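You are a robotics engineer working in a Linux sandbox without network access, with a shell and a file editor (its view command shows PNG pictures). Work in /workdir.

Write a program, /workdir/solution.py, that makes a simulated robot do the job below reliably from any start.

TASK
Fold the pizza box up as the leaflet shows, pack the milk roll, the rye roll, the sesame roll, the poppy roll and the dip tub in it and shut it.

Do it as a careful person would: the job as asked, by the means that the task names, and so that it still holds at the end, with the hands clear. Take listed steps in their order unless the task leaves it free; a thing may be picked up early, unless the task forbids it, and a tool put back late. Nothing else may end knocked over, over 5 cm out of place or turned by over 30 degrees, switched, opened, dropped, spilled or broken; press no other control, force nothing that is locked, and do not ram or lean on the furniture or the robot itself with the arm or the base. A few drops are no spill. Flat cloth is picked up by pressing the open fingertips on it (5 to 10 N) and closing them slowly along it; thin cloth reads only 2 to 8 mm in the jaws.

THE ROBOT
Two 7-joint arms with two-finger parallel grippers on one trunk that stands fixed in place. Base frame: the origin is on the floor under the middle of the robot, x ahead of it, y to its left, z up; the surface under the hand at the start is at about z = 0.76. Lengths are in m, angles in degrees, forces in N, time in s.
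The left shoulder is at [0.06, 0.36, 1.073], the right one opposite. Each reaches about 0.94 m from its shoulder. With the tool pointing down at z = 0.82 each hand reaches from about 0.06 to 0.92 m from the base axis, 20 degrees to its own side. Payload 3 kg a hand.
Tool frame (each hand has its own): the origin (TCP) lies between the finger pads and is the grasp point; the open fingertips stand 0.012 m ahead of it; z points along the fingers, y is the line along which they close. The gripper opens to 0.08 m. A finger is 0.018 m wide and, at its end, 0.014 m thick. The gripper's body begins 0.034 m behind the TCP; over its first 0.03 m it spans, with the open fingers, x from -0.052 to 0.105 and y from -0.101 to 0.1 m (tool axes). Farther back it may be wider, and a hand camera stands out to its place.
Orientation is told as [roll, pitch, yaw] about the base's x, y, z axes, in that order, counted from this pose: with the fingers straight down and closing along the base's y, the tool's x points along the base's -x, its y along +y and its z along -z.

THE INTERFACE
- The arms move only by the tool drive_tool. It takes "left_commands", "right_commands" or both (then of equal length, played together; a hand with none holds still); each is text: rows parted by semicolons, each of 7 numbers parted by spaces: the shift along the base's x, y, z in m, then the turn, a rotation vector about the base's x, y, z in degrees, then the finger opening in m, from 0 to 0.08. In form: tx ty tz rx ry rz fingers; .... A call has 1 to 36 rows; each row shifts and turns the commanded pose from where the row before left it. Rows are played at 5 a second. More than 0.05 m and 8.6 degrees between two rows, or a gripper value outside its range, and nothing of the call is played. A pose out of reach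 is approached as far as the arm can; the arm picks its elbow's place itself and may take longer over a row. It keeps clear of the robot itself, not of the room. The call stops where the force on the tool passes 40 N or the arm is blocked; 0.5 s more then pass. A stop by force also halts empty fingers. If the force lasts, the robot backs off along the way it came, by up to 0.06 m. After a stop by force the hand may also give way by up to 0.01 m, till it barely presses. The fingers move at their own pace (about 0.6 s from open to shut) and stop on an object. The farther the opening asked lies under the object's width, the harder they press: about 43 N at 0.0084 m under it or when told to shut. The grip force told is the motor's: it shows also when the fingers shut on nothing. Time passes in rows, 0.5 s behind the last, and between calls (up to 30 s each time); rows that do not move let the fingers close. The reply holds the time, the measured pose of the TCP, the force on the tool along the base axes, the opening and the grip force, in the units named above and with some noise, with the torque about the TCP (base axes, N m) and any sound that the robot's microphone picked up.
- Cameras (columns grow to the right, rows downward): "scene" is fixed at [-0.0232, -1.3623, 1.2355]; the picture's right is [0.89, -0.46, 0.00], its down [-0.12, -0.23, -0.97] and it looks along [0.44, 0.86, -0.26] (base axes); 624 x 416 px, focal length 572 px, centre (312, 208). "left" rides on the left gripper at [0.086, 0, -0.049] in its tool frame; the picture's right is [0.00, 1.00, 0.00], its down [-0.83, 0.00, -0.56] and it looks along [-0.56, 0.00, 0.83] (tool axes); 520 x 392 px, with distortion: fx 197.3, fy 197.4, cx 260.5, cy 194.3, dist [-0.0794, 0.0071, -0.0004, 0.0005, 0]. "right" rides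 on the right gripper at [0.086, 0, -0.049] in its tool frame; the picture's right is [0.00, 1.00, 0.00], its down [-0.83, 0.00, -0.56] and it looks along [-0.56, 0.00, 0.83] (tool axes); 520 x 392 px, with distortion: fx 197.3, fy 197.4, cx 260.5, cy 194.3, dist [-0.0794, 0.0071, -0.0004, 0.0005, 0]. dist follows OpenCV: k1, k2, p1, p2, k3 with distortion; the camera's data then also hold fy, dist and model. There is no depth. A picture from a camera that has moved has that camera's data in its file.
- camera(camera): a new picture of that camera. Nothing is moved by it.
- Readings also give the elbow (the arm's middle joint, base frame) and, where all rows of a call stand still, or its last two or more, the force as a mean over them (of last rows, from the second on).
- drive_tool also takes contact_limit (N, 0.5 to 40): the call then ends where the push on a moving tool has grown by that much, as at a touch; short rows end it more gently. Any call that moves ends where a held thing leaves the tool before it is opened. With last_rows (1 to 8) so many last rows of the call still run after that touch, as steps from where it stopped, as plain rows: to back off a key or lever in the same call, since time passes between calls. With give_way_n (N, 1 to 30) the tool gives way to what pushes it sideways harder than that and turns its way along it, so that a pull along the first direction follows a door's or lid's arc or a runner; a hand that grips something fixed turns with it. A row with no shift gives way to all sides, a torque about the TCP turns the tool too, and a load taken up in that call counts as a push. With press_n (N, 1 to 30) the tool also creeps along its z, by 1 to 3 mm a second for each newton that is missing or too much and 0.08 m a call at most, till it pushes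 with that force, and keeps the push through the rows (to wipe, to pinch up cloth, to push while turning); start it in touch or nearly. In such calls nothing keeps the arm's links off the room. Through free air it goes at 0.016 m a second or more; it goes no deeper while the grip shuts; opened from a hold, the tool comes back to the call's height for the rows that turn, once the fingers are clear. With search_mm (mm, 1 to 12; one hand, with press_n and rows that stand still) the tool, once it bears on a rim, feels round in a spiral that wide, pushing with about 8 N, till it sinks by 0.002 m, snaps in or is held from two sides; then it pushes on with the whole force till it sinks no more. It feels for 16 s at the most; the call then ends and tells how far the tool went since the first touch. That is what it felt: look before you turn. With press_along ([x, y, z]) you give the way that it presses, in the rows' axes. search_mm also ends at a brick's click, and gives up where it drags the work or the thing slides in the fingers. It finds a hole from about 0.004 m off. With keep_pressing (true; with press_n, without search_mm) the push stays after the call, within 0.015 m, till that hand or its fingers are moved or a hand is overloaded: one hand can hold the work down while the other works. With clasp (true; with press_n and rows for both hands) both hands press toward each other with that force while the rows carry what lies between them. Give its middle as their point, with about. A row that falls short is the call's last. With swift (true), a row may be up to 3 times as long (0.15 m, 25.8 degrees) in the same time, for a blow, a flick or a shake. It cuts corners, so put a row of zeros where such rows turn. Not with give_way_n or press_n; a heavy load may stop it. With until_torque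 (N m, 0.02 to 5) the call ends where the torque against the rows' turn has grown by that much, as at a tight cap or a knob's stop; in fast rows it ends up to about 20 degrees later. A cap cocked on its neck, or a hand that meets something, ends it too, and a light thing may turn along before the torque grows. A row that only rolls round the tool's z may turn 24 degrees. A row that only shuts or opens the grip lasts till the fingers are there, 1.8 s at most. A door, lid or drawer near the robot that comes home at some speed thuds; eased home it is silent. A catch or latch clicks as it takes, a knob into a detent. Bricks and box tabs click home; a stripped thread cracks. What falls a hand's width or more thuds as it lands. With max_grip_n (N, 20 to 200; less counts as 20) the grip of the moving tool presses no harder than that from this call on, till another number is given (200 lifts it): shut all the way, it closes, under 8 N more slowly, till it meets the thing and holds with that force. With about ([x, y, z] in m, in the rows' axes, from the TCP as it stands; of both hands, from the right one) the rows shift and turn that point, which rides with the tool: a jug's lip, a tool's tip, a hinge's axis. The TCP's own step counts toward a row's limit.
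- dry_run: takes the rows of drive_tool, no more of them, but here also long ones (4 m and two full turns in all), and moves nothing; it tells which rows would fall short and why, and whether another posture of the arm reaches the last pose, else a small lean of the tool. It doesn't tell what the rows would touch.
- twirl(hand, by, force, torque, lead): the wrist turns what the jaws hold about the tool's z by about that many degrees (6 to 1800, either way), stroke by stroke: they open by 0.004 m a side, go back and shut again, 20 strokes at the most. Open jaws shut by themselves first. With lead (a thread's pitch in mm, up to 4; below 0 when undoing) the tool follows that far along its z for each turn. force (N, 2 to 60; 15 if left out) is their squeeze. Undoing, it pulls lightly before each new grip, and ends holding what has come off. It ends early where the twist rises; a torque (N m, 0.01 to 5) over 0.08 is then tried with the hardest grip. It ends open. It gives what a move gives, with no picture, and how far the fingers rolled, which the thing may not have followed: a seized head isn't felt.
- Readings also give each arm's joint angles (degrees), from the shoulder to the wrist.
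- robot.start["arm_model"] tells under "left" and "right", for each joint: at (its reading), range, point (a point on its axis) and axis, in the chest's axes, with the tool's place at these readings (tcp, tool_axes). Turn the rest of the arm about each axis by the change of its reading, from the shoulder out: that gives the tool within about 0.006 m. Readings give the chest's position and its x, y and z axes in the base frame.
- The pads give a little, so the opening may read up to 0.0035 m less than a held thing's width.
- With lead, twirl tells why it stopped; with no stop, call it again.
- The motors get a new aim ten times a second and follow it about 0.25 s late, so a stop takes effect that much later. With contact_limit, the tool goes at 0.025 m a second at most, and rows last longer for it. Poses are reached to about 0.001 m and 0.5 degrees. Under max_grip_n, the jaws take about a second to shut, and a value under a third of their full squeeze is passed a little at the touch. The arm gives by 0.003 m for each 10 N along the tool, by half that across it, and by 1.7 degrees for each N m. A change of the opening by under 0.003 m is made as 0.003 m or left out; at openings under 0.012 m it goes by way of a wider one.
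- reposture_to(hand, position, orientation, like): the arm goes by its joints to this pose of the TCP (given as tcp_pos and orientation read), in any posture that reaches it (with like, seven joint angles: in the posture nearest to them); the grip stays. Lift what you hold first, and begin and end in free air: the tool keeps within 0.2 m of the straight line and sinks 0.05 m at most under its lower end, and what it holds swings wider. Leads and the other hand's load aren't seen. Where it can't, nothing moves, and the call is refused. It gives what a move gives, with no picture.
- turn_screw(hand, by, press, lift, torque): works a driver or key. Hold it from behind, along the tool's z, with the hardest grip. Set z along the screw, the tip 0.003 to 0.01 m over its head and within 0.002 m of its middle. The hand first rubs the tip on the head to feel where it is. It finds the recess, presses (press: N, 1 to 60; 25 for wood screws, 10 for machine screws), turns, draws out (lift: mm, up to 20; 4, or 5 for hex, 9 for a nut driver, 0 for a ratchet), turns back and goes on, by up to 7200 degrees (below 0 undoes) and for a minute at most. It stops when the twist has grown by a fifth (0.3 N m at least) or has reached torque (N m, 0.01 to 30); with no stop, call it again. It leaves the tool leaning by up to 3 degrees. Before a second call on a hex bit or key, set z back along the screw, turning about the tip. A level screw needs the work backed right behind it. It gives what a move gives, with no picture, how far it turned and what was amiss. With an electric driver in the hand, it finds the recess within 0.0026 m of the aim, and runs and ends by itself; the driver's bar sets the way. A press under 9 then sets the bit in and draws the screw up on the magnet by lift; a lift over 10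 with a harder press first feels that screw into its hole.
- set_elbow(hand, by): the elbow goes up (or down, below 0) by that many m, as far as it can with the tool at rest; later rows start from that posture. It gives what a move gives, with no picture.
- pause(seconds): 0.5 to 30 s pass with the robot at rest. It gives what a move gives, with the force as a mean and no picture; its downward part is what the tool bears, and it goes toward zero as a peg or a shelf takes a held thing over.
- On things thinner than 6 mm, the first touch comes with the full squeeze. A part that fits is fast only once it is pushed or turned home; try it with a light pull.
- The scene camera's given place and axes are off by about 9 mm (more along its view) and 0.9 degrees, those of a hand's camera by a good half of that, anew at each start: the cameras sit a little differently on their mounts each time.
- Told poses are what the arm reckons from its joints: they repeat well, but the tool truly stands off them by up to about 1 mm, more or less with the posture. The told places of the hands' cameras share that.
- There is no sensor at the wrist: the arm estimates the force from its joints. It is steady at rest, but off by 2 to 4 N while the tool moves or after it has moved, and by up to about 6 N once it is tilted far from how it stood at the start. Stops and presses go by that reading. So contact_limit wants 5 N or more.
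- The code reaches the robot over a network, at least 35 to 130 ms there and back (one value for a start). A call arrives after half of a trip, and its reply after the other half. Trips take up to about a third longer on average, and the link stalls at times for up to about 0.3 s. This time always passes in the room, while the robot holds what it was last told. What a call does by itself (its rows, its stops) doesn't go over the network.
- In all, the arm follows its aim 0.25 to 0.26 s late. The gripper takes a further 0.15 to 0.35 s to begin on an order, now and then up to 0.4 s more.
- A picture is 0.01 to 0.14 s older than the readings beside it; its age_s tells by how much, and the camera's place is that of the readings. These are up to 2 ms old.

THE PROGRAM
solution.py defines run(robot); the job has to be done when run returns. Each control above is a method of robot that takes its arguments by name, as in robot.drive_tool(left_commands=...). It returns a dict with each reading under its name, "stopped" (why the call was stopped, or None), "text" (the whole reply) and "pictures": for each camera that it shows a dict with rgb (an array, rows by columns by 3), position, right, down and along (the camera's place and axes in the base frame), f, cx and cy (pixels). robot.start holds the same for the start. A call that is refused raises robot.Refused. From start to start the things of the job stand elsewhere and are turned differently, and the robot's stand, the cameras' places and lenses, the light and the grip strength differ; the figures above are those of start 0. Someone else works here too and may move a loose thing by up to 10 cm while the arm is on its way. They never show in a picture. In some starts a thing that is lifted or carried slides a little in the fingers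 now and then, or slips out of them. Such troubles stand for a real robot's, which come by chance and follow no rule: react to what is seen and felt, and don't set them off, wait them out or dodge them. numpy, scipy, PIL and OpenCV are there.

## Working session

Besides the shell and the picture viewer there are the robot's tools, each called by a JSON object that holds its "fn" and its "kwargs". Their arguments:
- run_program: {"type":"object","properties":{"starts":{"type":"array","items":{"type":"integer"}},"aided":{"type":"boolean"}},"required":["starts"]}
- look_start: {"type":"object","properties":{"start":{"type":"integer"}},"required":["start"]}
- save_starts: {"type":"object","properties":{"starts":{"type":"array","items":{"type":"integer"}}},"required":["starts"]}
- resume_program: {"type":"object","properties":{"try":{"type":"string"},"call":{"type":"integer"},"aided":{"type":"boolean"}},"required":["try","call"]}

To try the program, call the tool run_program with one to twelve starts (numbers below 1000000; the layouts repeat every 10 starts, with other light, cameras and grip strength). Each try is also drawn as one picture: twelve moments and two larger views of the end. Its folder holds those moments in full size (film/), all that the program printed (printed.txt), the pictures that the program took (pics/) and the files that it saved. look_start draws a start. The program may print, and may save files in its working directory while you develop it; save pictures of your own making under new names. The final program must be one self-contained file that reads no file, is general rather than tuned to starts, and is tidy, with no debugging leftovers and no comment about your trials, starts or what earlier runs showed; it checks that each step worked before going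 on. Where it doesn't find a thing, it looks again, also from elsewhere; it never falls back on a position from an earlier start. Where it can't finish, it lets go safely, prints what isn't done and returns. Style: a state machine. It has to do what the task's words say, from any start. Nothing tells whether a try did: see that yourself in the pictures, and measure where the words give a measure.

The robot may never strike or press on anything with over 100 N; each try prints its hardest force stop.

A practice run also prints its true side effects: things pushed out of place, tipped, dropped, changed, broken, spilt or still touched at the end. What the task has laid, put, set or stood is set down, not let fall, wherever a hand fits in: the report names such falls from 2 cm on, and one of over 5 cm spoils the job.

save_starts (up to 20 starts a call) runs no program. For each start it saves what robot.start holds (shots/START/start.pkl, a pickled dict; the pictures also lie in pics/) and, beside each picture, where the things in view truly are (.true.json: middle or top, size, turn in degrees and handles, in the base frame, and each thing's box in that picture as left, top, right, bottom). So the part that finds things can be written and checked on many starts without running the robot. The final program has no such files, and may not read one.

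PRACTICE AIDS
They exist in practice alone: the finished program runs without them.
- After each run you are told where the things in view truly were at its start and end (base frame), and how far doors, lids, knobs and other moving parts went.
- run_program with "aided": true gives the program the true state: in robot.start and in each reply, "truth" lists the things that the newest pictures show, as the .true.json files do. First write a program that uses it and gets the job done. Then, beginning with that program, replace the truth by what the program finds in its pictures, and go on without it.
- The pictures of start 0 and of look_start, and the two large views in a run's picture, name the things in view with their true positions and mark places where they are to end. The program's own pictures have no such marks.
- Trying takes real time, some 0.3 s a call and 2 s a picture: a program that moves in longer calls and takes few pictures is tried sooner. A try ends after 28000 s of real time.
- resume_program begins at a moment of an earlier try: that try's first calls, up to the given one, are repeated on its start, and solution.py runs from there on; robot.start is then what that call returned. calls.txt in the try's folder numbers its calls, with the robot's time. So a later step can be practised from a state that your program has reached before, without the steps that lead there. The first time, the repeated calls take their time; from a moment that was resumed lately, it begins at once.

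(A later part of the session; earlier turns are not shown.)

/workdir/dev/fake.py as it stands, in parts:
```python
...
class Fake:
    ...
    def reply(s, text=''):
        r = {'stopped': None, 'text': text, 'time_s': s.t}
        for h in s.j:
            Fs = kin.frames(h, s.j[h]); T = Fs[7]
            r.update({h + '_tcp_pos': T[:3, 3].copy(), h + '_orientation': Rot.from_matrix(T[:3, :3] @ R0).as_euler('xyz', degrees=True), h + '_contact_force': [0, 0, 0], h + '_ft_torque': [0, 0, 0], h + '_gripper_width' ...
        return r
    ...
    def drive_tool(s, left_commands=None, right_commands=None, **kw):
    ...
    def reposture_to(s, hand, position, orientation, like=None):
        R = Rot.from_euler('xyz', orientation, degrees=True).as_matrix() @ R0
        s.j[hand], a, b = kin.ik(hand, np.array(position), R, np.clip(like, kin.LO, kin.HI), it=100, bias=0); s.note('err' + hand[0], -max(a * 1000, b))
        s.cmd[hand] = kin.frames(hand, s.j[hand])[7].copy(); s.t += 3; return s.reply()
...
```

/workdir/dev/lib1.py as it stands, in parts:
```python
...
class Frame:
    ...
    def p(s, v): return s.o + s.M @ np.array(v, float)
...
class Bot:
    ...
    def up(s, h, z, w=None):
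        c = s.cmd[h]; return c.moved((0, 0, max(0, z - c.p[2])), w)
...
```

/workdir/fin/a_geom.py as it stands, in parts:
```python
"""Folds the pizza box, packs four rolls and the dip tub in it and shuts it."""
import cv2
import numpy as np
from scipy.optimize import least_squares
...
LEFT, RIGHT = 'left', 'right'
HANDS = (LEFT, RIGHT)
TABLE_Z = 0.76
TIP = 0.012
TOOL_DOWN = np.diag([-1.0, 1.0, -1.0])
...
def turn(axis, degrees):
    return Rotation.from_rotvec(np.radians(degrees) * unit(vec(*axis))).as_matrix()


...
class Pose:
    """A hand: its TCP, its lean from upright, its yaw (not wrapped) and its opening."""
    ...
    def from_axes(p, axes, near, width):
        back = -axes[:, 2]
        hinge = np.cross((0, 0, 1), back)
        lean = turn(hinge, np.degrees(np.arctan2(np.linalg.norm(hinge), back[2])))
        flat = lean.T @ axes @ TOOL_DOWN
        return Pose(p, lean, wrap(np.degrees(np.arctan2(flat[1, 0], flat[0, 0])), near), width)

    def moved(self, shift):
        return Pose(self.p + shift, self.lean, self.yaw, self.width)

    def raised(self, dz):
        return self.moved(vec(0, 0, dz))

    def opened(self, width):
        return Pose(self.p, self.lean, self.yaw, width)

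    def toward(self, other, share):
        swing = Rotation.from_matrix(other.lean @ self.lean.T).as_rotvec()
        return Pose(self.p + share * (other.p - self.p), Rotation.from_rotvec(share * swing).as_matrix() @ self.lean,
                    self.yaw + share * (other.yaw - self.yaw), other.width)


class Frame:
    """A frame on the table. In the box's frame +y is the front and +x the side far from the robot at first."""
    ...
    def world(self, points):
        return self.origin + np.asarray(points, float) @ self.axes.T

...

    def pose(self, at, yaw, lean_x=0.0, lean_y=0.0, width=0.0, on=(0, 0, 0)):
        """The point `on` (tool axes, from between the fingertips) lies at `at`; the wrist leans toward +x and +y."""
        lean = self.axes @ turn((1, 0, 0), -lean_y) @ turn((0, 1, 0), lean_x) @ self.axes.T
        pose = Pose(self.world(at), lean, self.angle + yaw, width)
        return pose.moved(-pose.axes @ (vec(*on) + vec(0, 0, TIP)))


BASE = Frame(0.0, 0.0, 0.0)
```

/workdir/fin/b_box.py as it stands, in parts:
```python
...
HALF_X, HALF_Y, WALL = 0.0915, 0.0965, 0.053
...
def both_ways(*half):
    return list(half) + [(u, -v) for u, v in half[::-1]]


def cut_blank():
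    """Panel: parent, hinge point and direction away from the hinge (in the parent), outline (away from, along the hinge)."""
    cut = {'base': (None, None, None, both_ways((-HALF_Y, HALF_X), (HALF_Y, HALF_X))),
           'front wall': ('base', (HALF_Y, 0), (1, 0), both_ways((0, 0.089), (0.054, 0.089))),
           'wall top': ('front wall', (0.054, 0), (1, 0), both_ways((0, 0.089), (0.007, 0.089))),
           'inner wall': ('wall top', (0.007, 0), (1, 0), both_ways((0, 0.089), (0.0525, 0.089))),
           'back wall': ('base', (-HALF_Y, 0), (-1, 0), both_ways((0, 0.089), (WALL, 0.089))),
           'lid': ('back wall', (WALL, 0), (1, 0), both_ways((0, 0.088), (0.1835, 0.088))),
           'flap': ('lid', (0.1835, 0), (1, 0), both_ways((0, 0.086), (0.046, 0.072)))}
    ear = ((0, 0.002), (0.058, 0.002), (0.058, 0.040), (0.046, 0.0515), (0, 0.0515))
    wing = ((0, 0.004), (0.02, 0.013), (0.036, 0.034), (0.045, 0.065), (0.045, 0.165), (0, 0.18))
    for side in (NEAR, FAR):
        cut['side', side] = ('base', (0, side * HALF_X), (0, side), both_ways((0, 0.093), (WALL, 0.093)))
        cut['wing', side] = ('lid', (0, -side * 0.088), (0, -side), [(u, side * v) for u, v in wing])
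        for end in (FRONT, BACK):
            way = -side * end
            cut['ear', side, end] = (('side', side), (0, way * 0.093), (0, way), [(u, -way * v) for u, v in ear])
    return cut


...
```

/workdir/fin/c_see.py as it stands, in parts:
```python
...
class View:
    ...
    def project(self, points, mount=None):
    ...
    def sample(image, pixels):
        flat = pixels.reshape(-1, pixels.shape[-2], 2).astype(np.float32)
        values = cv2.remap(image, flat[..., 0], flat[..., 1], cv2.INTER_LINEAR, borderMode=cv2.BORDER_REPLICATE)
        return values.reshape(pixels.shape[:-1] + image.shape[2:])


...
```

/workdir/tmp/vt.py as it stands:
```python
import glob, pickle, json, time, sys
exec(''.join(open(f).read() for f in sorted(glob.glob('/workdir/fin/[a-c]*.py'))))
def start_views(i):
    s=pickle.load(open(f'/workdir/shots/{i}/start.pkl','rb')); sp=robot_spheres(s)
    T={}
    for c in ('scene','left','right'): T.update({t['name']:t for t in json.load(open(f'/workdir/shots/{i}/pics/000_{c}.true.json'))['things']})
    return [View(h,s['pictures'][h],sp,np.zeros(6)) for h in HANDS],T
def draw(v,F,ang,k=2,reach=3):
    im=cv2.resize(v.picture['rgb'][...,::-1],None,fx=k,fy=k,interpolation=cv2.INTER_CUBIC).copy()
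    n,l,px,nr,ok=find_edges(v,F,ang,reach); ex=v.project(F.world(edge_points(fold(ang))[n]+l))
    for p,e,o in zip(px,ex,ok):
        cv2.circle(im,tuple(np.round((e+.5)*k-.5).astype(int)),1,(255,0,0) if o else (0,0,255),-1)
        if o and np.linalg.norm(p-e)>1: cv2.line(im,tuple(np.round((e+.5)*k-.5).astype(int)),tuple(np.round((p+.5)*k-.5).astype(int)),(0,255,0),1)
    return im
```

```bash
cd /workdir && for r in 034 040 043 044; do echo "== $r"; sed -n '/^def run(/,$p' runs/${r}_start7/solution.py; done; cat runs/044_start7/printed.txt | cut -c1-200 | head -40; cat runs/045_start7/printed.txt | cut -c1-220
```

```text
== 034
def run(robot):
    b = Bot(robot)
    F = look(b, 'start', ALL)
    b.cmd[L].w = 0.0; seat(b, F); b.go(L, b.up(L, 0.92, 0.016))
    b.go(L, F.pose((-0.05, 0.25, 0.15), -90, w=0.0))
    b.release(R_); grip_side(b, F)
    F = carry(b, F, Frame(0.40 + 0.265, F.o[1] + 0.0, -90))
    hold_lid(b, F, R_); wing(b, F, L)
    b.release(R_); b.go(R_, b.up(R_, 0.88), F.pose((0.16, -0.3, 0.1), 180, w=0.0)); F = look(b, 'left done', ALL)
    hold_lid(b, F, L); wing(b, F, R_)
    b.release(L); b.go(L, b.up(L, 0.88), F.pose((-0.12, -0.38, 0.12), -90, w=0.0)); F = look(b, 'right done', ALL)
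    hold_lid(b, F, R_); flap(b, F)
== 040
def run(robot):
    b = Bot(robot); F = look(b, 'start', ALL); joints(b)
    lid_steps(b, F, 0.4, -0.15)
    look(b, 'end', ALL)
== 043
def run(robot):
    b = Bot(robot); F = Frame(0.599, -0.1495, -90); W = Frame(0, 0, 0)
    b.cmd[R_] = pose_of(b.cmd[R_].p, b.cmd[R_].R, 0, b.cmd[R_].w)
    let_go(b, L, 0.98); b.go(L, b.cmd[L].moved((-0.1, 0.1, 0))); repose(b, L, wing_hand(F, L, 70, 0.08, 0.12, 0.036, 0), [20, -10, 20, 145, 60, 47, -40])
    pliers(b, F)
== 044
def run(robot):
    b = Bot(robot); F = Frame(0.598, -0.148, -90); W = Frame(0, 0, 0); G = Frame(0.55, -0.1, 0)
    b.move([{L: b.up(L, 1.05).moved((0.05, 0.08, 0)), R_: b.up(R_, 1.05).moved((0.05, -0.15, 0))}])
    b.tidy(R_, W.pose((0.5, -0.55, 0.28), 90, w=0.06))
    q = lambda F, w, dz=0.0: F.pose((-HX, GY, 0.022 + dz), -90, w=w)
    b.tidy(L, q(F, 0.03, 0.15)); b.go(L, q(F, 0.03, 0.15), q(F, 0.03), *[q(F, 0)] * 3)
    b.go(L, *[q(Frame(*(F.o + t * (G.o - F.o))[:2], F.th + t * (G.th - F.th)), 0.0, 0.0005) for t in np.linspace(0, 1, 25)]); let_go(b, L, 0.88); look(b, 'turned', ALL)
    pack(b, G); G = look(b, 'packed', ALL)
    b.go(L, b.up(L, 0.9)); close(b, G, 50)
tidy right [-21.9, -10.3, -1.5, 133.2, -0.2, 57.2, -113.3] None [ 0.0005 -0.0007  0.0002] 0.1
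tidy left [32.2, 37.1, 4.2, 83.5, -2.8, 59.6, -143.1] None [0.0002 0.0001 0.0009] -0.1
turned t405 (0.5496, -0.0994, 0.2) tilt 0 rs=90 rfe=90 wt=87 iw=92 fw=90 rbe=88 ls=90 bw=26 lf=50 lbe=86 FL [-1 -1  0] FR [-2  0 -1]
  grip ask 0.0492 is 0.0514 f 19.6
dip tub 19.3 [-0.001 -0.004  0.016]
STOPPED stopped in row 2 (left hand): the held thing left the tool; the commanded pose is now the measured one
STOPPED stopped in row 2 (left hand): the held thing left the tool; the commanded pose is now the measured one
  grip ask 0.0492 is 0.0411 f 6.1
poppy roll 0.0 [0.018 0.243 0.021]
  grip ask 0.0492 is 0.0503 f 7.3
rye roll 7.0 [ 0.03  -0.06   0.016]
STOPPED stopped in row 2 (left hand): the held thing left the tool; the commanded pose is now the measured one
  grip ask 0.0399 is 0.0407 f 5.7
sesame roll 4.2 [-0.028  0.052  0.016]
  grip ask 0.0368 is 0.0366 f 0.0
milk roll 0.1 [-0.002  0.306  0.022]
packed t504 (0.5504, -0.0994, 0.2) tilt 0 rs=90 rbe=88 bw=26 wt=87 lbe=86 iw=92 fw=90 ls=90 rlw=93 FL [-1 -2  0] FR [-1  0 -2]
  J [27.9, 30.2, 4.0, 120.5, 72.1, 28.7, -123.5] [-23.9, 26.2, -0.8, 121.4, 45.8, 64.2, -147.2]
ready t512 (0.5503, -0.0996, 0.2) tilt 0 wt=87 fw=90 iw=92 lf=58 rlw=93 llw=94 ls=90 rs=90 FL [0 3 0] FR [-1  2 -2]
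b60 t514 (0.5504, -0.1002, 0.2) tilt 0 wt=87 fw=90 iw=92 lf=50 lid=3 rlw=93 llw=94 rs=90 bw=58 rbe=88 FL [0 2 0] FR [-1  2 -4]
b88 t516 (0.5504, -0.1002, 0.2) tilt 0 wt=87 fw=90 iw=92 lf=50 lid=7 rlw=93 llw=94 rs=90 bw=83 FL [-1  2  0] FR [-2  3 -2]
slid t519 (0.5504, -0.0997, 0.2) tilt 0 wt=87 fw=90 iw=92 lid=6 bw=85 rlw=93 llw=94 lf=50 rs=90 FL [-1  2  0] FR [-2  3  0]
lid 25 t521 (0.5504, -0.0987, 0.2) tilt 0 wt=87 fw=90 iw=92 lid=25 bw=90 llw=94 rlw=93 lf=50 rs=90 FL [0 2 0] FR [-1 -1 -1]
lid 45 t523 (0.5504, -0.0987, 0.2) tilt 0 wt=87 fw=90 iw=92 lid=45 bw=90 llw=94 rlw=93 rs=90 lf=50 FL [0 2 0] FR [ 0 -1  2]
lid 60 t526 (0.5504, -0.0994, 0.2) tilt 0 wt=87 fw=90 iw=92 lid=59 bw=90 llw=94 rlw=93 rs=90 ls=90 FL [-1  3  0] FR [ 0 -2  3]
lid 65 t528 (0.5504, -0.0982, 0.2) tilt 0 lid=65 bw=90 wt=87 llw=94 rlw=93 fw=90 iw=92 ls=90 rs=90 lf=48 lbe=90 rbe=90 FL [0 3 1] FR [-1  0  2]
flap in t531 (0.5504, -0.1046, 0.2) tilt 0 lf=87 lid=73 wt=87 iw=92 fw=90 bw=86 llw=94 rlw=93 lbe=89 rbe=89 ls=90 rs=90 FL [1 4 2] FR [-1 -2  1]
lid 79 t533 (0.5514, -0.1154, 0.2) tilt 0 lf=51 lid=85 wt=87 fw=90 bw=88 rlw=93 llw=94 rbe=90 lbe=90 rs=90 ls=90 FL [1 0 1] FR [-1  2  2]
left away t535 (0.5514, -0.1154, 0.2) tilt 0 lid=85 bw=88 rlw=93 llw=94 rs=90 ls=90 lf=51 fw=90 wt=87 FL [0 0 1] FR [-2  0  1]
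Traceback (most recent call last):
  File "solution.py", line 422, in run
    b.go(L, b.up(L, 0.9)); close(b, G, 50)
                           ~~~~~^^^^^^^^^^
  File "solution.py", line 410, in close
    b.go(R_, *[push(91, a, 0.06, lean(a)) for a in np.linspace(79, 90, 5)]); look(b, 'lid 90', ALL)
                                                                             ~~~~^^^^^^^^^^^^^^^^^^
ready t509 (0.5484, -0.0998, 0.1) tilt 0 wt=87 iw=92 lf=50 lid=-2 llw=94 ls=90 rs=90 rlw=93 bw=26 fw=90 FL [1 2 0] FR [-1  2 -2]
slid t515 (0.5484, -0.0992, 0.1) tilt 0 wt=87 fw=90 iw=92 lid=6 llw=94 bw=84 rlw=93 lf=50 rs=90 FL [0 1 0] FR [-2  2 -1]
lid 46 t518 (0.5484, -0.0989, 0.1) tilt 0 wt=87 fw=90 iw=92 lid=45 llw=94 bw=90 rlw=93 lf=50 rs=90 FL [-1  2  0] FR [-2  1  1]
spun t522 (0.5556, -0.0992, 0.1) tilt 0 wt=87 fw=90 iw=92 bw=90 lid=45 rlw=93 llw=94 rs=90 lf=50 rbe=90 FL [-1  1  0] FR [0 2 0]
  J [30.9, 30.6, 1.9, 119.6, 72.8, 29.5, -122.8] [1.6, 19.9, 10.2, 132.4, 65.7, 40.1, -45.6]
straddled t524 (0.5559, -0.0995, 0.1) tilt 0 wt=87 fw=90 iw=92 bw=90 rbe=90 lid=60 rlw=93 llw=94 rs=90 FL [-1  1  0] FR [-3  3  8]
  J [30.8, 30.6, 1.9, 119.6, 73.0, 29.6, -123.0] [1.6, 22.3, 10.4, 131.4, 66.5, 39.2, -47.4]
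lid 65 t526 (0.5556, -0.0987, 0.2) tilt 0 bw=90 rbe=90 lid=63 wt=87 fw=90 iw=92 rlw=93 llw=94 rs=90 lf=44 lbe=90 FL [-1  2  0] FR [-1  3  1]
flap 80 t528 (0.5554, -0.0994, 0.2) tilt 0 lf=79 bw=90 wt=87 rbe=90 lbe=90 lid=64 fw=90 iw=92 rlw=93 llw=94 rs=90 FL [0 4 3] FR [-2  1  1]
flap in t531 (0.5556, -0.0996, 0.2) tilt 0 lf=99 bw=88 wt=87 rbe=90 iw=92 fw=90 lid=68 lbe=90 rlw=93 llw=94 rs=90 ls=90 FL [0 4 3] FR [-1  0  0]
lid 72 t532 (0.5556, -0.0996, 0.2) tilt 0 lf=101 wt=87 bw=88 iw=92 fw=90 rbe=90 lbe=90 lid=73 rlw=93 llw=94 rs=90 ls=90 FL [0 3 3] FR [0 1 3]
lid 80 t534 (0.5556, -0.0994, 0.2) tilt 0 lf=91 wt=87 bw=86 fw=90 iw=92 rbe=89 lbe=89 lid=80 rlw=93 llw=94 rs=90 ls=90 FL [2 0 2] FR [-3  2  7]
left away t536 (0.5562, -0.0986, 0.1) tilt 0 bw=86 lf=91 rbe=89 wt=87 lid=80 iw=92 fw=89 rlw=93 rs=90 ls=90 FL [0 1 0] FR [-2  4  6]
pressed t544 (0.5562, -0.0988, 0.0) tilt 0 bw=88 wt=89 lf=84 iw=92 fw=90 rbe=90 lid=94 rlw=92 rs=90 ls=90 FL [-3  2 12] FR [0 3 0]
released t547 (0.5562, -0.0988, 0.0) tilt 0 bw=88 rbe=90 wt=89 lid=94 iw=92 fw=90 rlw=92 rs=90 ls=90 lf=84 FL [-2  0 -1] FR [0 3 0]
later t549 (0.5562, -0.0988, 0.0) tilt 0 wt=89 iw=92 lid=94 lf=84 fw=90 rlw=92 rs=90 ls=90 bw=88 rbe=90 rfe=90 FL [0 0 0] FR [-2  2 -2]
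```

```bash
cd /workdir && for r in 027 028 029 030 031 032 033; do echo "== $r"; sed -n '/^def run(/,$p' runs/${r}_start7/solution.py | tail -n +3; done; cut -c1-170 runs/028_start7/printed.txt | head -30; cut -c1-170 runs/029_start7/printed.txt | head -14;  cut -c1-170 runs/034_start7/printed.txt | head -12
```

```text
== 027
    F = look(b, 'near done')
    b.hold(L, F.pose((-0.005, 0.1, 0.003), 0, w=0.08))
    side(b, F, R_, 'left side', b.ang['left side'])
    F = look(b, 'far done')
    ear(b, F, R_, 1, -1, 90); ear(b, F, R_, -1, -1, 90)
== 028
    F = look(b, 'start', ALL)
    b.go(R_, b.up(R_, 0.88), F.pose((0, -0.2, 0.12), 180, w=0.08))
    b.release(L); b.go(L, b.up(L, 0.88), F.pose((-0.05, 0.17, 0.12), -90, w=0.0))
    F = look(b, 'back ears')
    b.hold(R_, F.pose((0, -0.112, 0.003), 180, w=0.08))
    ear(b, F, L, 1, 1, -90); ear(b, F, L, -1, 1, -90)
    F = look(b, 'front ears', ALL)
    b.go(L, b.up(L, 0.92))
    F = front_up(b, F)
    F = roll(b, F)
== 029
    F = look(b, 'start', ALL)
    b.go(R_, b.up(R_, 0.88), F.pose((0, -0.2, 0.12), 90, w=0.08))
    b.release(L); b.go(L, b.up(L, 0.88), F.pose((-0.05, 0.17, 0.12), -90, w=0.0))
    F = look(b, 'back ears')
    b.hold(R_, F.pose((0, -0.16, 0.003), 90, w=0.08))
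    ear(b, F, L, 1, 1, -90); ear(b, F, L, -1, 1, -90)
    F = look(b, 'front ears', ALL)
    b.go(L, b.up(L, 0.92))
    F = front_up(b, F)
    F = roll(b, F)
== 030
    F = look(b, 'start', ALL)
    b.go(L, b.up(L, 0.92), F.pose((-0.12, 0.17, 0.15), -180, w=0.0))
    b.release(R_); b.go(R_, b.up(R_, 0.87))
    b.hold(R_, F.pose((0, -0.1, 0.003), 180, w=0.08))
    F = look(b, 'held', ALL)
    F = front_up(b, F)
    F = roll(b, F)
== 031
    F = look(b, 'start', ALL)
    nudge(b, F, L, -1, 0.06); nudge(b, F, L, 1, 0.06); F = look(b, 'nudged', ALL)
    b.go(L, b.up(L, 0.92), F.pose((-0.12, 0.17, 0.15), -180, w=0.0))
    b.release(R_); b.go(R_, b.up(R_, 0.87))
    b.hold(R_, F.pose((0, -0.122, 0.003), 180, w=0.08))
    F = look(b, 'held', ALL)
    F = front_up(b, F)
    F = roll(b, F, b.ang['front wall'] if b.ang['front wall'] < 60 else 36)
== 032
    F = look(b, 'start', ALL)
    def st(tag): look(b, tag + ' w %.4f f %.0f' % (b.last['left_gripper_width'], b.last['left_finger_force']), (L,))
    b.go(L, F.pose((0, 0.099 - 0.033 / 2, 0.016), -180, w=0.033), step=0.003); st('low')
    for w in (0.026, 0.02, 0.014, 0.0, 0.0, 0.024, 0.0):
        q = F.pose((0, 0.099 - max(min(w, b.last['left_gripper_width']), b.last['left_gripper_width'] - 0.004) / 2, 0.016), -180, w=w); b.go(L, q, q, q); st('')
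    for ly in (5, 10, 15, 0):
        q = F.pose((0, 0.098, 0.016), -180, ly=ly, w=0.0, on=(0, -b.last['left_gripper_width'] / 2, 0)); b.go(L, q, q, turn=2); st('lean %d' % ly)
    b.go(L, *[b.cmd[L].moved(0, 0.04)] * 4); look(b, 'open', ALL)
== 033
    F = look(b, 'start', ALL)
    F = roll(b, F, 36)
    b.go(L, F.pose((-0.05, 0.25, 0.15), -90, w=0.0))
    b.release(R_); grip_side(b, F)
    F = carry(b, F, Frame(0.40 + 0.265, F.o[1] + 0.0, -90))
    hold_lid(b, F, R_); wing(b, F, L)
    b.release(R_); b.go(R_, b.up(R_, 0.88), F.pose((0.16, -0.3, 0.1), 180, w=0.0)); F = look(b, 'left done', ALL)
    hold_lid(b, F, L); wing(b, F, R_)
    b.release(L); b.go(L, b.up(L, 0.88), F.pose((-0.12, -0.38, 0.12), -90, w=0.0)); F = look(b, 'right done', ALL)
    hold_lid(b, F, R_); flap(b, F)
start t123 (0.4650, -0.1576, -0.9) tilt 0 rbe=89 rfe=-26 lfe=-32 rs=85 ls=86 lbe=87 FL [-1  0 19] FR [ 0 -1 -2]
back ears t132 (0.4640, -0.1563, -0.8) tilt 0 rfe=-26 lbe=87 rbe=89 FL [ 0 -1  0] FR [-1  2  0]
ear over t147 (0.4632, -0.1558, 0.0) tilt 0 lfe=162 ls=86 lbe=86 rbe=89 rs=85 rfe=-26 FL [-2  1  1] FR [-5 -1 22]
ear rel t152 (0.4632, -0.1558, 0.0) tilt 0 lbe=86 rbe=89 lfe=87 ls=85 rs=85 FL [0 1 0] FR [-4 -1 21]
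OFF left 96 [46.3, 15.9, 6.8, 129.6, -3.6, 34.4, 36.9] [ 0.8 -0.5  0.1] ['left hand out of reach, approached as far as the arm can: row 18 (row 18: the arm would meet the
OFF left 96 [32.7, 23.0, 19.4, 119.9, -11.5, 38.9, -54.6] [0.4 0.3 1.2] []
ear over t163 (0.4634, -0.1558, -0.1) tilt 0 lbe=86 rbe=89 rs=85 rfe=-26 lfe=87 ls=85 FL [0 0 1] FR [-4 -1 21]
OFF left 95 [37.4, 19.3, 12.4, 124.6, -7.1, 36.4, -16.8] [ 0.5 -2.   0.1] []
OFF left 96 [36.0, 10.2, 14.2, 122.6, -3.6, 47.3, -19.3] [-1.4 -1.   0.2] []
ear rel t167 (0.4634, -0.1558, -0.1) tilt 0 lbe=86 rbe=89 ls=85 rs=85 rfe=-26 lfe=87 FL [-1 -1  0] FR [-3 -2 21]
front ears t167 (0.4634, -0.1558, -0.1) tilt 0 lbe=86 rbe=89 ls=85 rs=85 rfe=-26 lfe=87 FL [-1 -1  0] FR [-3 -2 21]
OFF left 95 [35.6, 6.8, 14.6, 120.6, -2.3, 52.6, -20.2] [ 0.2 -0.9  0.8] []
OFF left 95 [35.8, 17.3, 15.6, 143.1, -107.5, 39.3, -63.6] [-0.8 -0.3  1.4] []
OFF left 95 [33.6, 18.9, 13.7, 139.5, -109.3, 36.7, -66.1] [-2.8 -1.   2.6] []
  J [33.6, 18.9, 13.7, 139.5, -109.3, 36.7, -66.1] [6.0, 18.8, 4.8, 151.4, -9.3, 9.5, -159.8]
OFF left 95 [32.5, 10.7, 13.6, 143.2, -104.1, 33.7, -72.4] [-1.3 -1.4 -0.2] []
front 30 t178 (0.4636, -0.1558, -0.1) tilt 0 lbe=86 rbe=89 rfe=-19 ls=85 rs=88 lfe=87 FL [-1 -1  0] FR [-4 -1 22]
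OFF left 95 [33.2, 4.9, 15.0, 142.5, -91.9, 32.9, -83.8] [-0.4 -0.5  0. ] []
front 60 t180 (0.4635, -0.1559, -0.1) tilt 0 lbe=86 rbe=89 ls=85 rs=88 rfe=-19 FL [0 0 0] FR [-3  0 21]
OFF left 95 [34.9, 5.9, 17.0, 138.2, -84.3, 35.4, -89.7] [ 0.4  1.1 -0.7] []
front 80 t182 (0.4636, -0.1556, -0.2) tilt 0 lbe=86 rbe=89 ls=85 rs=88 rfe=-19 FL [ 0  1 -1] FR [-3  0 21]
OFF left 95 [36.2, 8.8, 18.3, 134.0, -81.5, 37.9, -91.4] [-0.2 -0.4  0.9] []
front 95 t184 (0.4636, -0.1556, -0.2) tilt 0 lbe=86 rbe=89 ls=85 rs=88 rfe=-19 FL [0 0 1] FR [-2 -1 20]
OFF left 96 [31.9, 9.5, 14.1, 143.5, -102.8, 33.3, -73.9] [ 0.3 -0.8  1.5] []
OFF left 95 [33.3, -14.6, 12.6, 147.8, -67.3, 30.1, -111.6] [ 0.4 -0.5 -1.1] []
front rel t188 (0.4636, -0.1556, -0.2) tilt 0 lbe=86 rbe=89 ls=85 rs=88 lfe=87 FL [ 0  0 -1] FR [-3 -2 21]
OFF left 95 [40.0, 23.1, -6.0, 134.1, 6.2, 23.1, -184.8] [0.8 1.  2.2] []
OFF left 96 [47.8, 12.2, -6.3, 120.4, 1.8, 47.6, -173.1] [0.  0.6 0.3] []
up t194 (0.4636, -0.1556, -0.2) tilt 0 lbe=86 rbe=89 ls=85 rs=88 lfe=87 FL [0 1 0] FR [-2 -1 21]
OFF left 95 [48.3, 14.4, -5.4, 117.8, 1.9, 47.9, -171.7] [-1.3  0.7  1. ] []
start t123 (0.4650, -0.1576, -0.9) tilt 0 rbe=89 rfe=-26 lfe=-32 rs=85 ls=86 lbe=87 FL [-1  0 19] FR [ 0 -1 -2]
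back ears t130 (0.4640, -0.1563, -0.8) tilt 0 rfe=-26 lbe=87 rbe=89 lfe=-32 FL [ 0 -2  0] FR [-1  0 -1]
ear over t146 (0.4622, -0.1558, 0.0) tilt 0 lfe=163 ls=85 lbe=86 rbe=89 rs=85 rfe=-26 FL [-3  2  0] FR [-5  0 23]
ear rel t150 (0.4624, -0.1558, 0.1) tilt 0 lfe=87 lbe=86 rbe=89 ls=84 rs=85 FL [ 0 -1 -1] FR [-4  0 21]
ear over t162 (0.4644, -0.1556, -0.2) tilt 0 rfe=163 rs=84 lbe=86 rbe=89 lfe=87 ls=84 FL [0 0 1] FR [-3  1 23]
ear rel t166 (0.4644, -0.1556, -0.2) tilt 0 rfe=86 lbe=86 rbe=89 rs=83 lfe=87 ls=84 FL [-1  0  0] FR [-3  0 22]
front ears t166 (0.4644, -0.1556, -0.2) tilt 0 rfe=86 lbe=86 rbe=89 rs=83 FL [-1  0  0] FR [-3  0 22]
  J [42.2, 31.2, 10.7, 138.1, -116.5, 43.5, -17.7] [-7.9, 18.6, 9.9, 152.3, -19.7, 9.9, -68.3]
front 30 t177 (0.4644, -0.1567, -0.2) tilt 7 bw=7 lbe=86 rbe=89 rfe=86 ls=84 FL [-1 -1 -1] FR [-2  0 22]
front 60 t179 (0.4647, -0.1610, -0.2) tilt 18 bw=13 lid=5 lbe=86 rbe=89 rfe=86 fw=2 FL [-2  2 -2] FR [-2  0 22]
front 80 t181 (0.4657, -0.1627, -0.2) tilt 15 bw=15 rfe=86 lbe=86 rbe=88 fw=53 FL [-1  5  2] FR [ 1 -9 20]
front 95 t183 (0.4659, -0.1626, -0.3) tilt 14 rfe=88 bw=14 lbe=86 rbe=88 fw=83 rs=83 FL [-1  3  1] FR [ 1 -8 20]
front rel t187 (0.4663, -0.1587, -0.9) tilt 2 bw=2 lbe=86 rbe=88 rfe=87 ls=84 FL [0 0 0] FR [ 0 -6 20]
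up t192 (0.4660, -0.1587, -0.8) tilt 0 lbe=86 rbe=88 rfe=86 fw=29 lfe=87 FL [0 2 1] FR [ 0 -5 20]
start t224 (0.4672, -0.1554, -1.0) tilt 0 iw=110 fw=90 wt=70 lfe=90 rfe=90 lbe=86 rbe=89 ls=90 rs=90 FL [-2  2 11] FR [ 0  0 19]
lean 10 t226 (0.4672, -0.1554, -1.0) tilt 0 iw=112 fw=90 wt=68 lfe=90 rfe=90 lbe=86 rbe=89 ls=90 rs=89 FL [-1  4 16] FR [ 0 -1 20]
lean 5 t228 (0.4672, -0.1554, -1.0) tilt 0 iw=105 fw=90 wt=76 lfe=90 rfe=90 lbe=86 rbe=89 ls=90 rs=89 FL [-3  3 15] FR [ 0 -1 19]
lean 2 t230 (0.4672, -0.1554, -1.0) tilt 0 iw=101 fw=90 wt=79 lfe=90 rfe=90 lbe=86 rbe=89 ls=90 rs=89 FL [ 0 -1 14] FR [ 0 -1 20]
SOUND heard: click, click
lean 0 t231 (0.4672, -0.1554, -1.0) tilt 0 iw=100 fw=90 wt=80 lfe=90 rfe=90 lbe=86 rbe=89 ls=90 rs=89 FL [-2 -1 13] FR [ 0 -1 19]
opened t233 (0.4670, -0.1554, -1.0) tilt 0 iw=99 fw=90 wt=80 lfe=90 rfe=90 lbe=86 rbe=89 ls=90 rs=89 FL [-1 -1 -1] FR [-1 -1 20]
pressed t237 (0.4672, -0.1554, -1.0) tilt 0 fw=90 iw=92 wt=87 lfe=90 rfe=90 lbe=86 rbe=89 ls=90 rs=89 FL [-8  4 18] FR [ 0 -1 19]
grip 0.0026
  J [63.4, -2.4, -27.6, 147.0, -1.8, 35.1, -53.9] [15.4, 32.3, -4.1, 118.6, 4.7, 29.1, 8.1]
carried t257 (0.6652, -0.1556, -90.1) tilt 0 ls=90 lbe=86 lfe=90 wt=88 iw=92 bw=2 fw=90 rbe=89 rs=89 FL [-1 -1  0] FR [-1  1 -1]
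  J [74.2, 29.2, -19.9, 136.0, 122.9, 21.6, -138.3] [14.5, 19.9, 5.1, 149.0, -8.3, 11.3, -62.2]
```

```bash
cd /workdir && python - <<'E'
import re
s=open('fin/a_geom.py').read()
s=s.replace('''    def toward(self, other, share):
        swing =''','''    def rows_to(self, other, step, swing):
        lean = np.degrees(Rotation.from_matrix(other.lean @ self.lean.T).magnitude())
        rows = max(np.linalg.norm(other.p - self.p) / step, (abs(other.yaw - self.yaw) + lean) / swing)
        return max(1, int(np.ceil(rows - 1e-6)))

    def toward(self, other, share):
        swing =''')
s=s.replace('''    def pose(self, at, yaw,''','''    def turned(self, angle, about):
        pivot = self.world(about)
        return Frame(*(pivot + turn((0, 0, 1), angle) @ (self.origin - pivot))[:2], self.angle + angle)

    def pose(self, at, yaw,''')
s=s.replace('import cv2\n','import re\nfrom collections import Counter\n\nimport cv2\n')
open('fin/a_geom.py','w').write(s)
s=open('fin/b_box.py').read()
s=s.replace("both_ways((0, 0.089), (0.054, 0.089))","both_ways((0, 0.089), (WALL, 0.089))").replace("('front wall', (0.054, 0)","('front wall', (WALL, 0)")
open('fin/b_box.py','w').write(s)
E
cat > fin/d_arms.py <<'E'


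# ---------------------------------------------------------------- moving

class Stopped(Failed):
    """A move was cut short."""


class Arms:
    """Both arms, driven through absolute poses. `aim` follows the robot's commanded poses."""

    def __init__(self, robot):
        self.robot, self.reply, self.clicks = robot, robot.start, 0
        self.aim, self.holds = {hand: BASE.pose((0, 0, 0), 0, width=0.08) for hand in HANDS}, set()
        self.sync(*HANDS)

    def read(self, hand, name):
        return np.array(self.reply[f'{hand}_{name}'])

    def measured(self, hand):
        axes = Rotation.from_euler('xyz', self.read(hand, 'orientation'), degrees=True).as_matrix() @ TOOL_DOWN
        return Pose.from_axes(self.read(hand, 'tcp_pos'), axes, self.aim[hand].yaw, self.aim[hand].width)

    def sync(self, *hands):
        self.aim.update({hand: self.measured(hand) for hand in hands})

    def move(self, waypoints, step=0.04, swing=8.0):
        """Plays straight legs through the waypoints, each a dict of poses by hand."""
        hands = [hand for hand in HANDS if any(hand in waypoint for waypoint in waypoints)]
        path, here = [], self.aim
        for waypoint in waypoints:
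            there = {**here, **waypoint}
            rows = max(here[hand].rows_to(there[hand], step, swing) for hand in hands)
            path += [{hand: here[hand].toward(there[hand], (i + 1) / rows) for hand in hands} for i in range(rows)]
            here = there
        for first in range(0, len(path), 36):
            played = self.play(hands, path[first:first + 36])
            if self.reply['stopped']:
                return self.move(path[min(first + played, len(path) - 1):], step, swing)

    def play(self, hands, path):
        """One call. It may end early where a pinched thing leaves the fingers; any other stop raises."""
        commands = {}
        for hand in hands:
            poses = [self.aim[hand]] + [row[hand] for row in path]
            rows = [(*(b.p - a.p), *Rotation.from_matrix(b.axes @ a.axes.T).as_rotvec(degrees=True), b.width)
                    for a, b in zip(poses, poses[1:])]
            commands[hand + '_commands'] = '; '.join(' '.join(f'{value:.5f}' for value in row) for row in rows)
        self.reply = self.robot.drive_tool(**commands)
        self.clicks += 'click' in self.reply['text']
        stop = self.reply['stopped'] or ('out of reach' if 'out of reach' in self.reply['text'] else '')
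        row = re.search(r'row (\d+)', stop)
        played = min(int(row[1]), len(path)) if row else len(path)
        self.aim.update(path[played - 1])
        if 'left the tool' in stop:
            self.sync(*hands)
        elif stop:
            self.sync(*(HANDS if 'passed its limit' in stop else hands))
            raise Stopped(stop.split(';')[0])
        return played

    def go(self, hand, *poses, **pace):
        self.move([{hand: pose} for pose in poses], **pace)

    def wait(self, hand, width):
        """Stands still while the fingers go to this opening."""
        self.go(hand, *[self.aim[hand].opened(width)] * 4)

    def above(self, hand, height):
        return self.aim[hand].raised(max(0.0, TABLE_Z + height - self.aim[hand].p[2]))

    def over(self, hand, pose, height=0.12):
        """Rises to a height, crosses over and comes straight down to the pose."""
        self.release(hand)
        self.go(hand, self.above(hand, height), pose.raised(max(0.0, TABLE_Z + height - pose.p[2])), pose)

    def repose(self, hand, pose, like=None):
        """Goes by the joints, to the posture nearest to `like` or else to the plain one with the elbow up."""
        if like is None:
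            side = 1 if hand == LEFT else -1
            bearing = -side * np.degrees(np.arctan2(pose.p[1] - side * SHOULDER[1], pose.p[0] - SHOULDER[0]))
            like = (bearing - 15, 20, 15, 130, 0, 40, bearing + side * pose.yaw)
        orientation = Rotation.from_matrix(pose.axes @ TOOL_DOWN).as_euler('xyz', degrees=True)
        self.reply = self.robot.reposture_to(hand=hand, position=pose.p.tolist(), orientation=orientation.tolist(),
                                             like=[float(angle) for angle in like])
        self.aim[hand] = pose.opened(self.aim[hand].width)
        self.sync(hand)
        if self.reply['stopped']:
            raise Stopped(self.reply['stopped'].split(';')[0])

    def press(self, hand, force, way=(0, 0, -1), limit=0.012):
        """Creeps on till the hand pushes with about this force; the push stays."""
        for _ in range(8):
            missing = force + self.read(hand, 'contact_force') @ way
            if missing < 2 or limit <= 0:
                break
            depth = min(missing / 3500, 0.005)
            self.go(hand, self.aim[hand].moved(depth * np.asarray(way)), step=0.003)
            limit -= depth

    def hold(self, hand, pose):
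        """Pins the card to the table with the open fingertips."""
        self.over(hand, pose.opened(0.08).raised(0.012))
        self.holds.add(hand)
        self.go(hand, pose.opened(0.08).raised(-0.003), step=0.004)
        self.press(hand, 24)

    def release(self, hand):
        if hand in self.holds:
            self.holds.remove(hand)
            self.go(hand, self.aim[hand].raised(0.028), step=0.01)
E
sed -i 's/^TIP = 0.012$/SHOULDER = (0.06, 0.36)\nTIP = 0.012/' fin/a_geom.py
python - <<'E'
exec(open('/workdir/tmp/vt.py').read())
import cv2
# table edge profile test on start pictures
for i in (0,3,4,5,6,7,8,9,13,15):
    V,T=start_views(i); v=V[1]; y=T['pizza box']['centre'][1]
    xs=np.arange(0.30,0.56,0.01); P=np.stack(np.meshgrid(xs,[y-0.3,y,y+0.15],[0.76]),-1)[:,:,0]
    px=v.project(P); c=v.sample(v.rgb,px); w=v.sample(v.warmth,px)-v.white
    print(i,' '.join('%d/%.1f'%(a,b) for a,b in zip(c[1,:,2],w[1])))
E
```

```text
0 14/0.5 12/0.6 12/0.8 23/0.6 27/0.5 25/0.5 25/0.6 26/0.6 27/0.5 29/0.5 29/0.6 174/0.0 176/0.0 174/0.0 172/0.0 170/0.0 154/0.0 97/0.5 98/0.5 98/0.5 96/0.5 95/0.5 94/0.5 93/0.5 95/0.5 95/0.5 96/0.5
3 96/0.4 102/0.3 110/0.3 117/0.2 124/0.2 125/0.2 129/0.2 131/0.2 132/0.2 133/0.2 134/0.2 135/0.1 137/0.1 138/0.1 139/0.1 141/0.1 141/0.1 96/0.5 100/0.4 97/0.5 97/0.5 94/0.5 92/0.5 93/0.5 94/0.5 95/0.5 97/0.5
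4 41/0.5 39/0.5 40/0.4 38/0.5 39/0.5 37/0.5 33/0.5 34/0.5 33/0.6 31/0.6 75/0.2 117/0.0 71/0.5 76/0.5 74/0.5 74/0.5 75/0.5 68/0.5 75/0.5 74/0.5 75/0.5 74/0.5 79/0.5 77/0.5 78/0.5 79/0.5 81/0.5
5 52/0.4 51/0.5 50/0.5 48/0.5 50/0.5 49/0.5 48/0.5 50/0.5 47/0.5 44/0.5 46/0.5 46/0.5 42/0.5 43/0.5 44/0.5 43/0.6 48/0.5 52/0.5 56/0.5 90/0.2 162/0.0 165/0.0 166/0.0 161/0.0 163/0.0 165/0.0 161/0.0
6 32/0.6 32/0.6 32/0.6 32/0.6 34/0.6 32/0.6 184/0.0 185/0.0 184/0.0 169/0.1 106/0.5 109/0.5 106/0.5 104/0.5 109/0.5 104/0.5 110/0.5 113/0.5 110/0.5 110/0.5 113/0.5 114/0.5 113/0.5 115/0.5 114/0.5 117/0.5 117/0.5
7 43/0.1 43/0.1 43/0.0 44/0.0 46/0.0 44/0.0 28/0.3 39/0.5 39/0.5 41/0.5 38/0.5 162/0.0 168/0.0 167/0.0 155/0.0 89/0.5 92/0.5 93/0.5 94/0.5 93/0.5 86/0.5 93/0.5 90/0.5 93/0.5 92/0.5 93/0.5 96/0.5
8 39/0.5 39/0.5 39/0.5 38/0.5 37/0.5 36/0.6 33/0.6 33/0.6 34/0.6 31/0.6 133/0.1 132/0.0 134/0.0 134/0.0 134/0.0 136/0.0 120/0.0 77/0.5 80/0.5 78/0.5 77/0.5 79/0.5 71/0.5 79/0.5 81/0.5 76/0.5 78/0.5
9 52/0.4 48/0.4 48/0.4 50/0.4 51/0.4 49/0.4 51/0.4 52/0.4 52/0.4 51/0.4 51/0.4 51/0.4 51/0.4 49/0.5 50/0.4 49/0.4 49/0.4 48/0.5 44/0.5 40/0.5 60/0.3 168/0.0 153/0.0 89/0.5 93/0.5 96/0.5 96/0.5
13 162/0.0 162/0.0 162/0.0 163/0.0 163/0.0 163/0.0 163/0.0 163/0.0 163/0.0 163/0.0 163/0.0 163/0.0 163/0.0 163/0.0 163/0.0 161/0.0 151/0.0 89/0.5 89/0.5 90/0.5 87/0.5 86/0.5 78/0.5 83/0.5 85/0.5 86/0.5 86/0.5
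15 38/0.5 38/0.5 39/0.5 39/0.5 40/0.5 36/0.5 38/0.5 39/0.5 36/0.5 36/0.5 34/0.6 35/0.5 33/0.6 33/0.5 32/0.5 30/0.6 33/0.5 32/0.6 30/0.6 33/0.5 127/0.0 126/0.0 129/0.0 123/0.0 126/0.0 130/0.0 122/0.0
```

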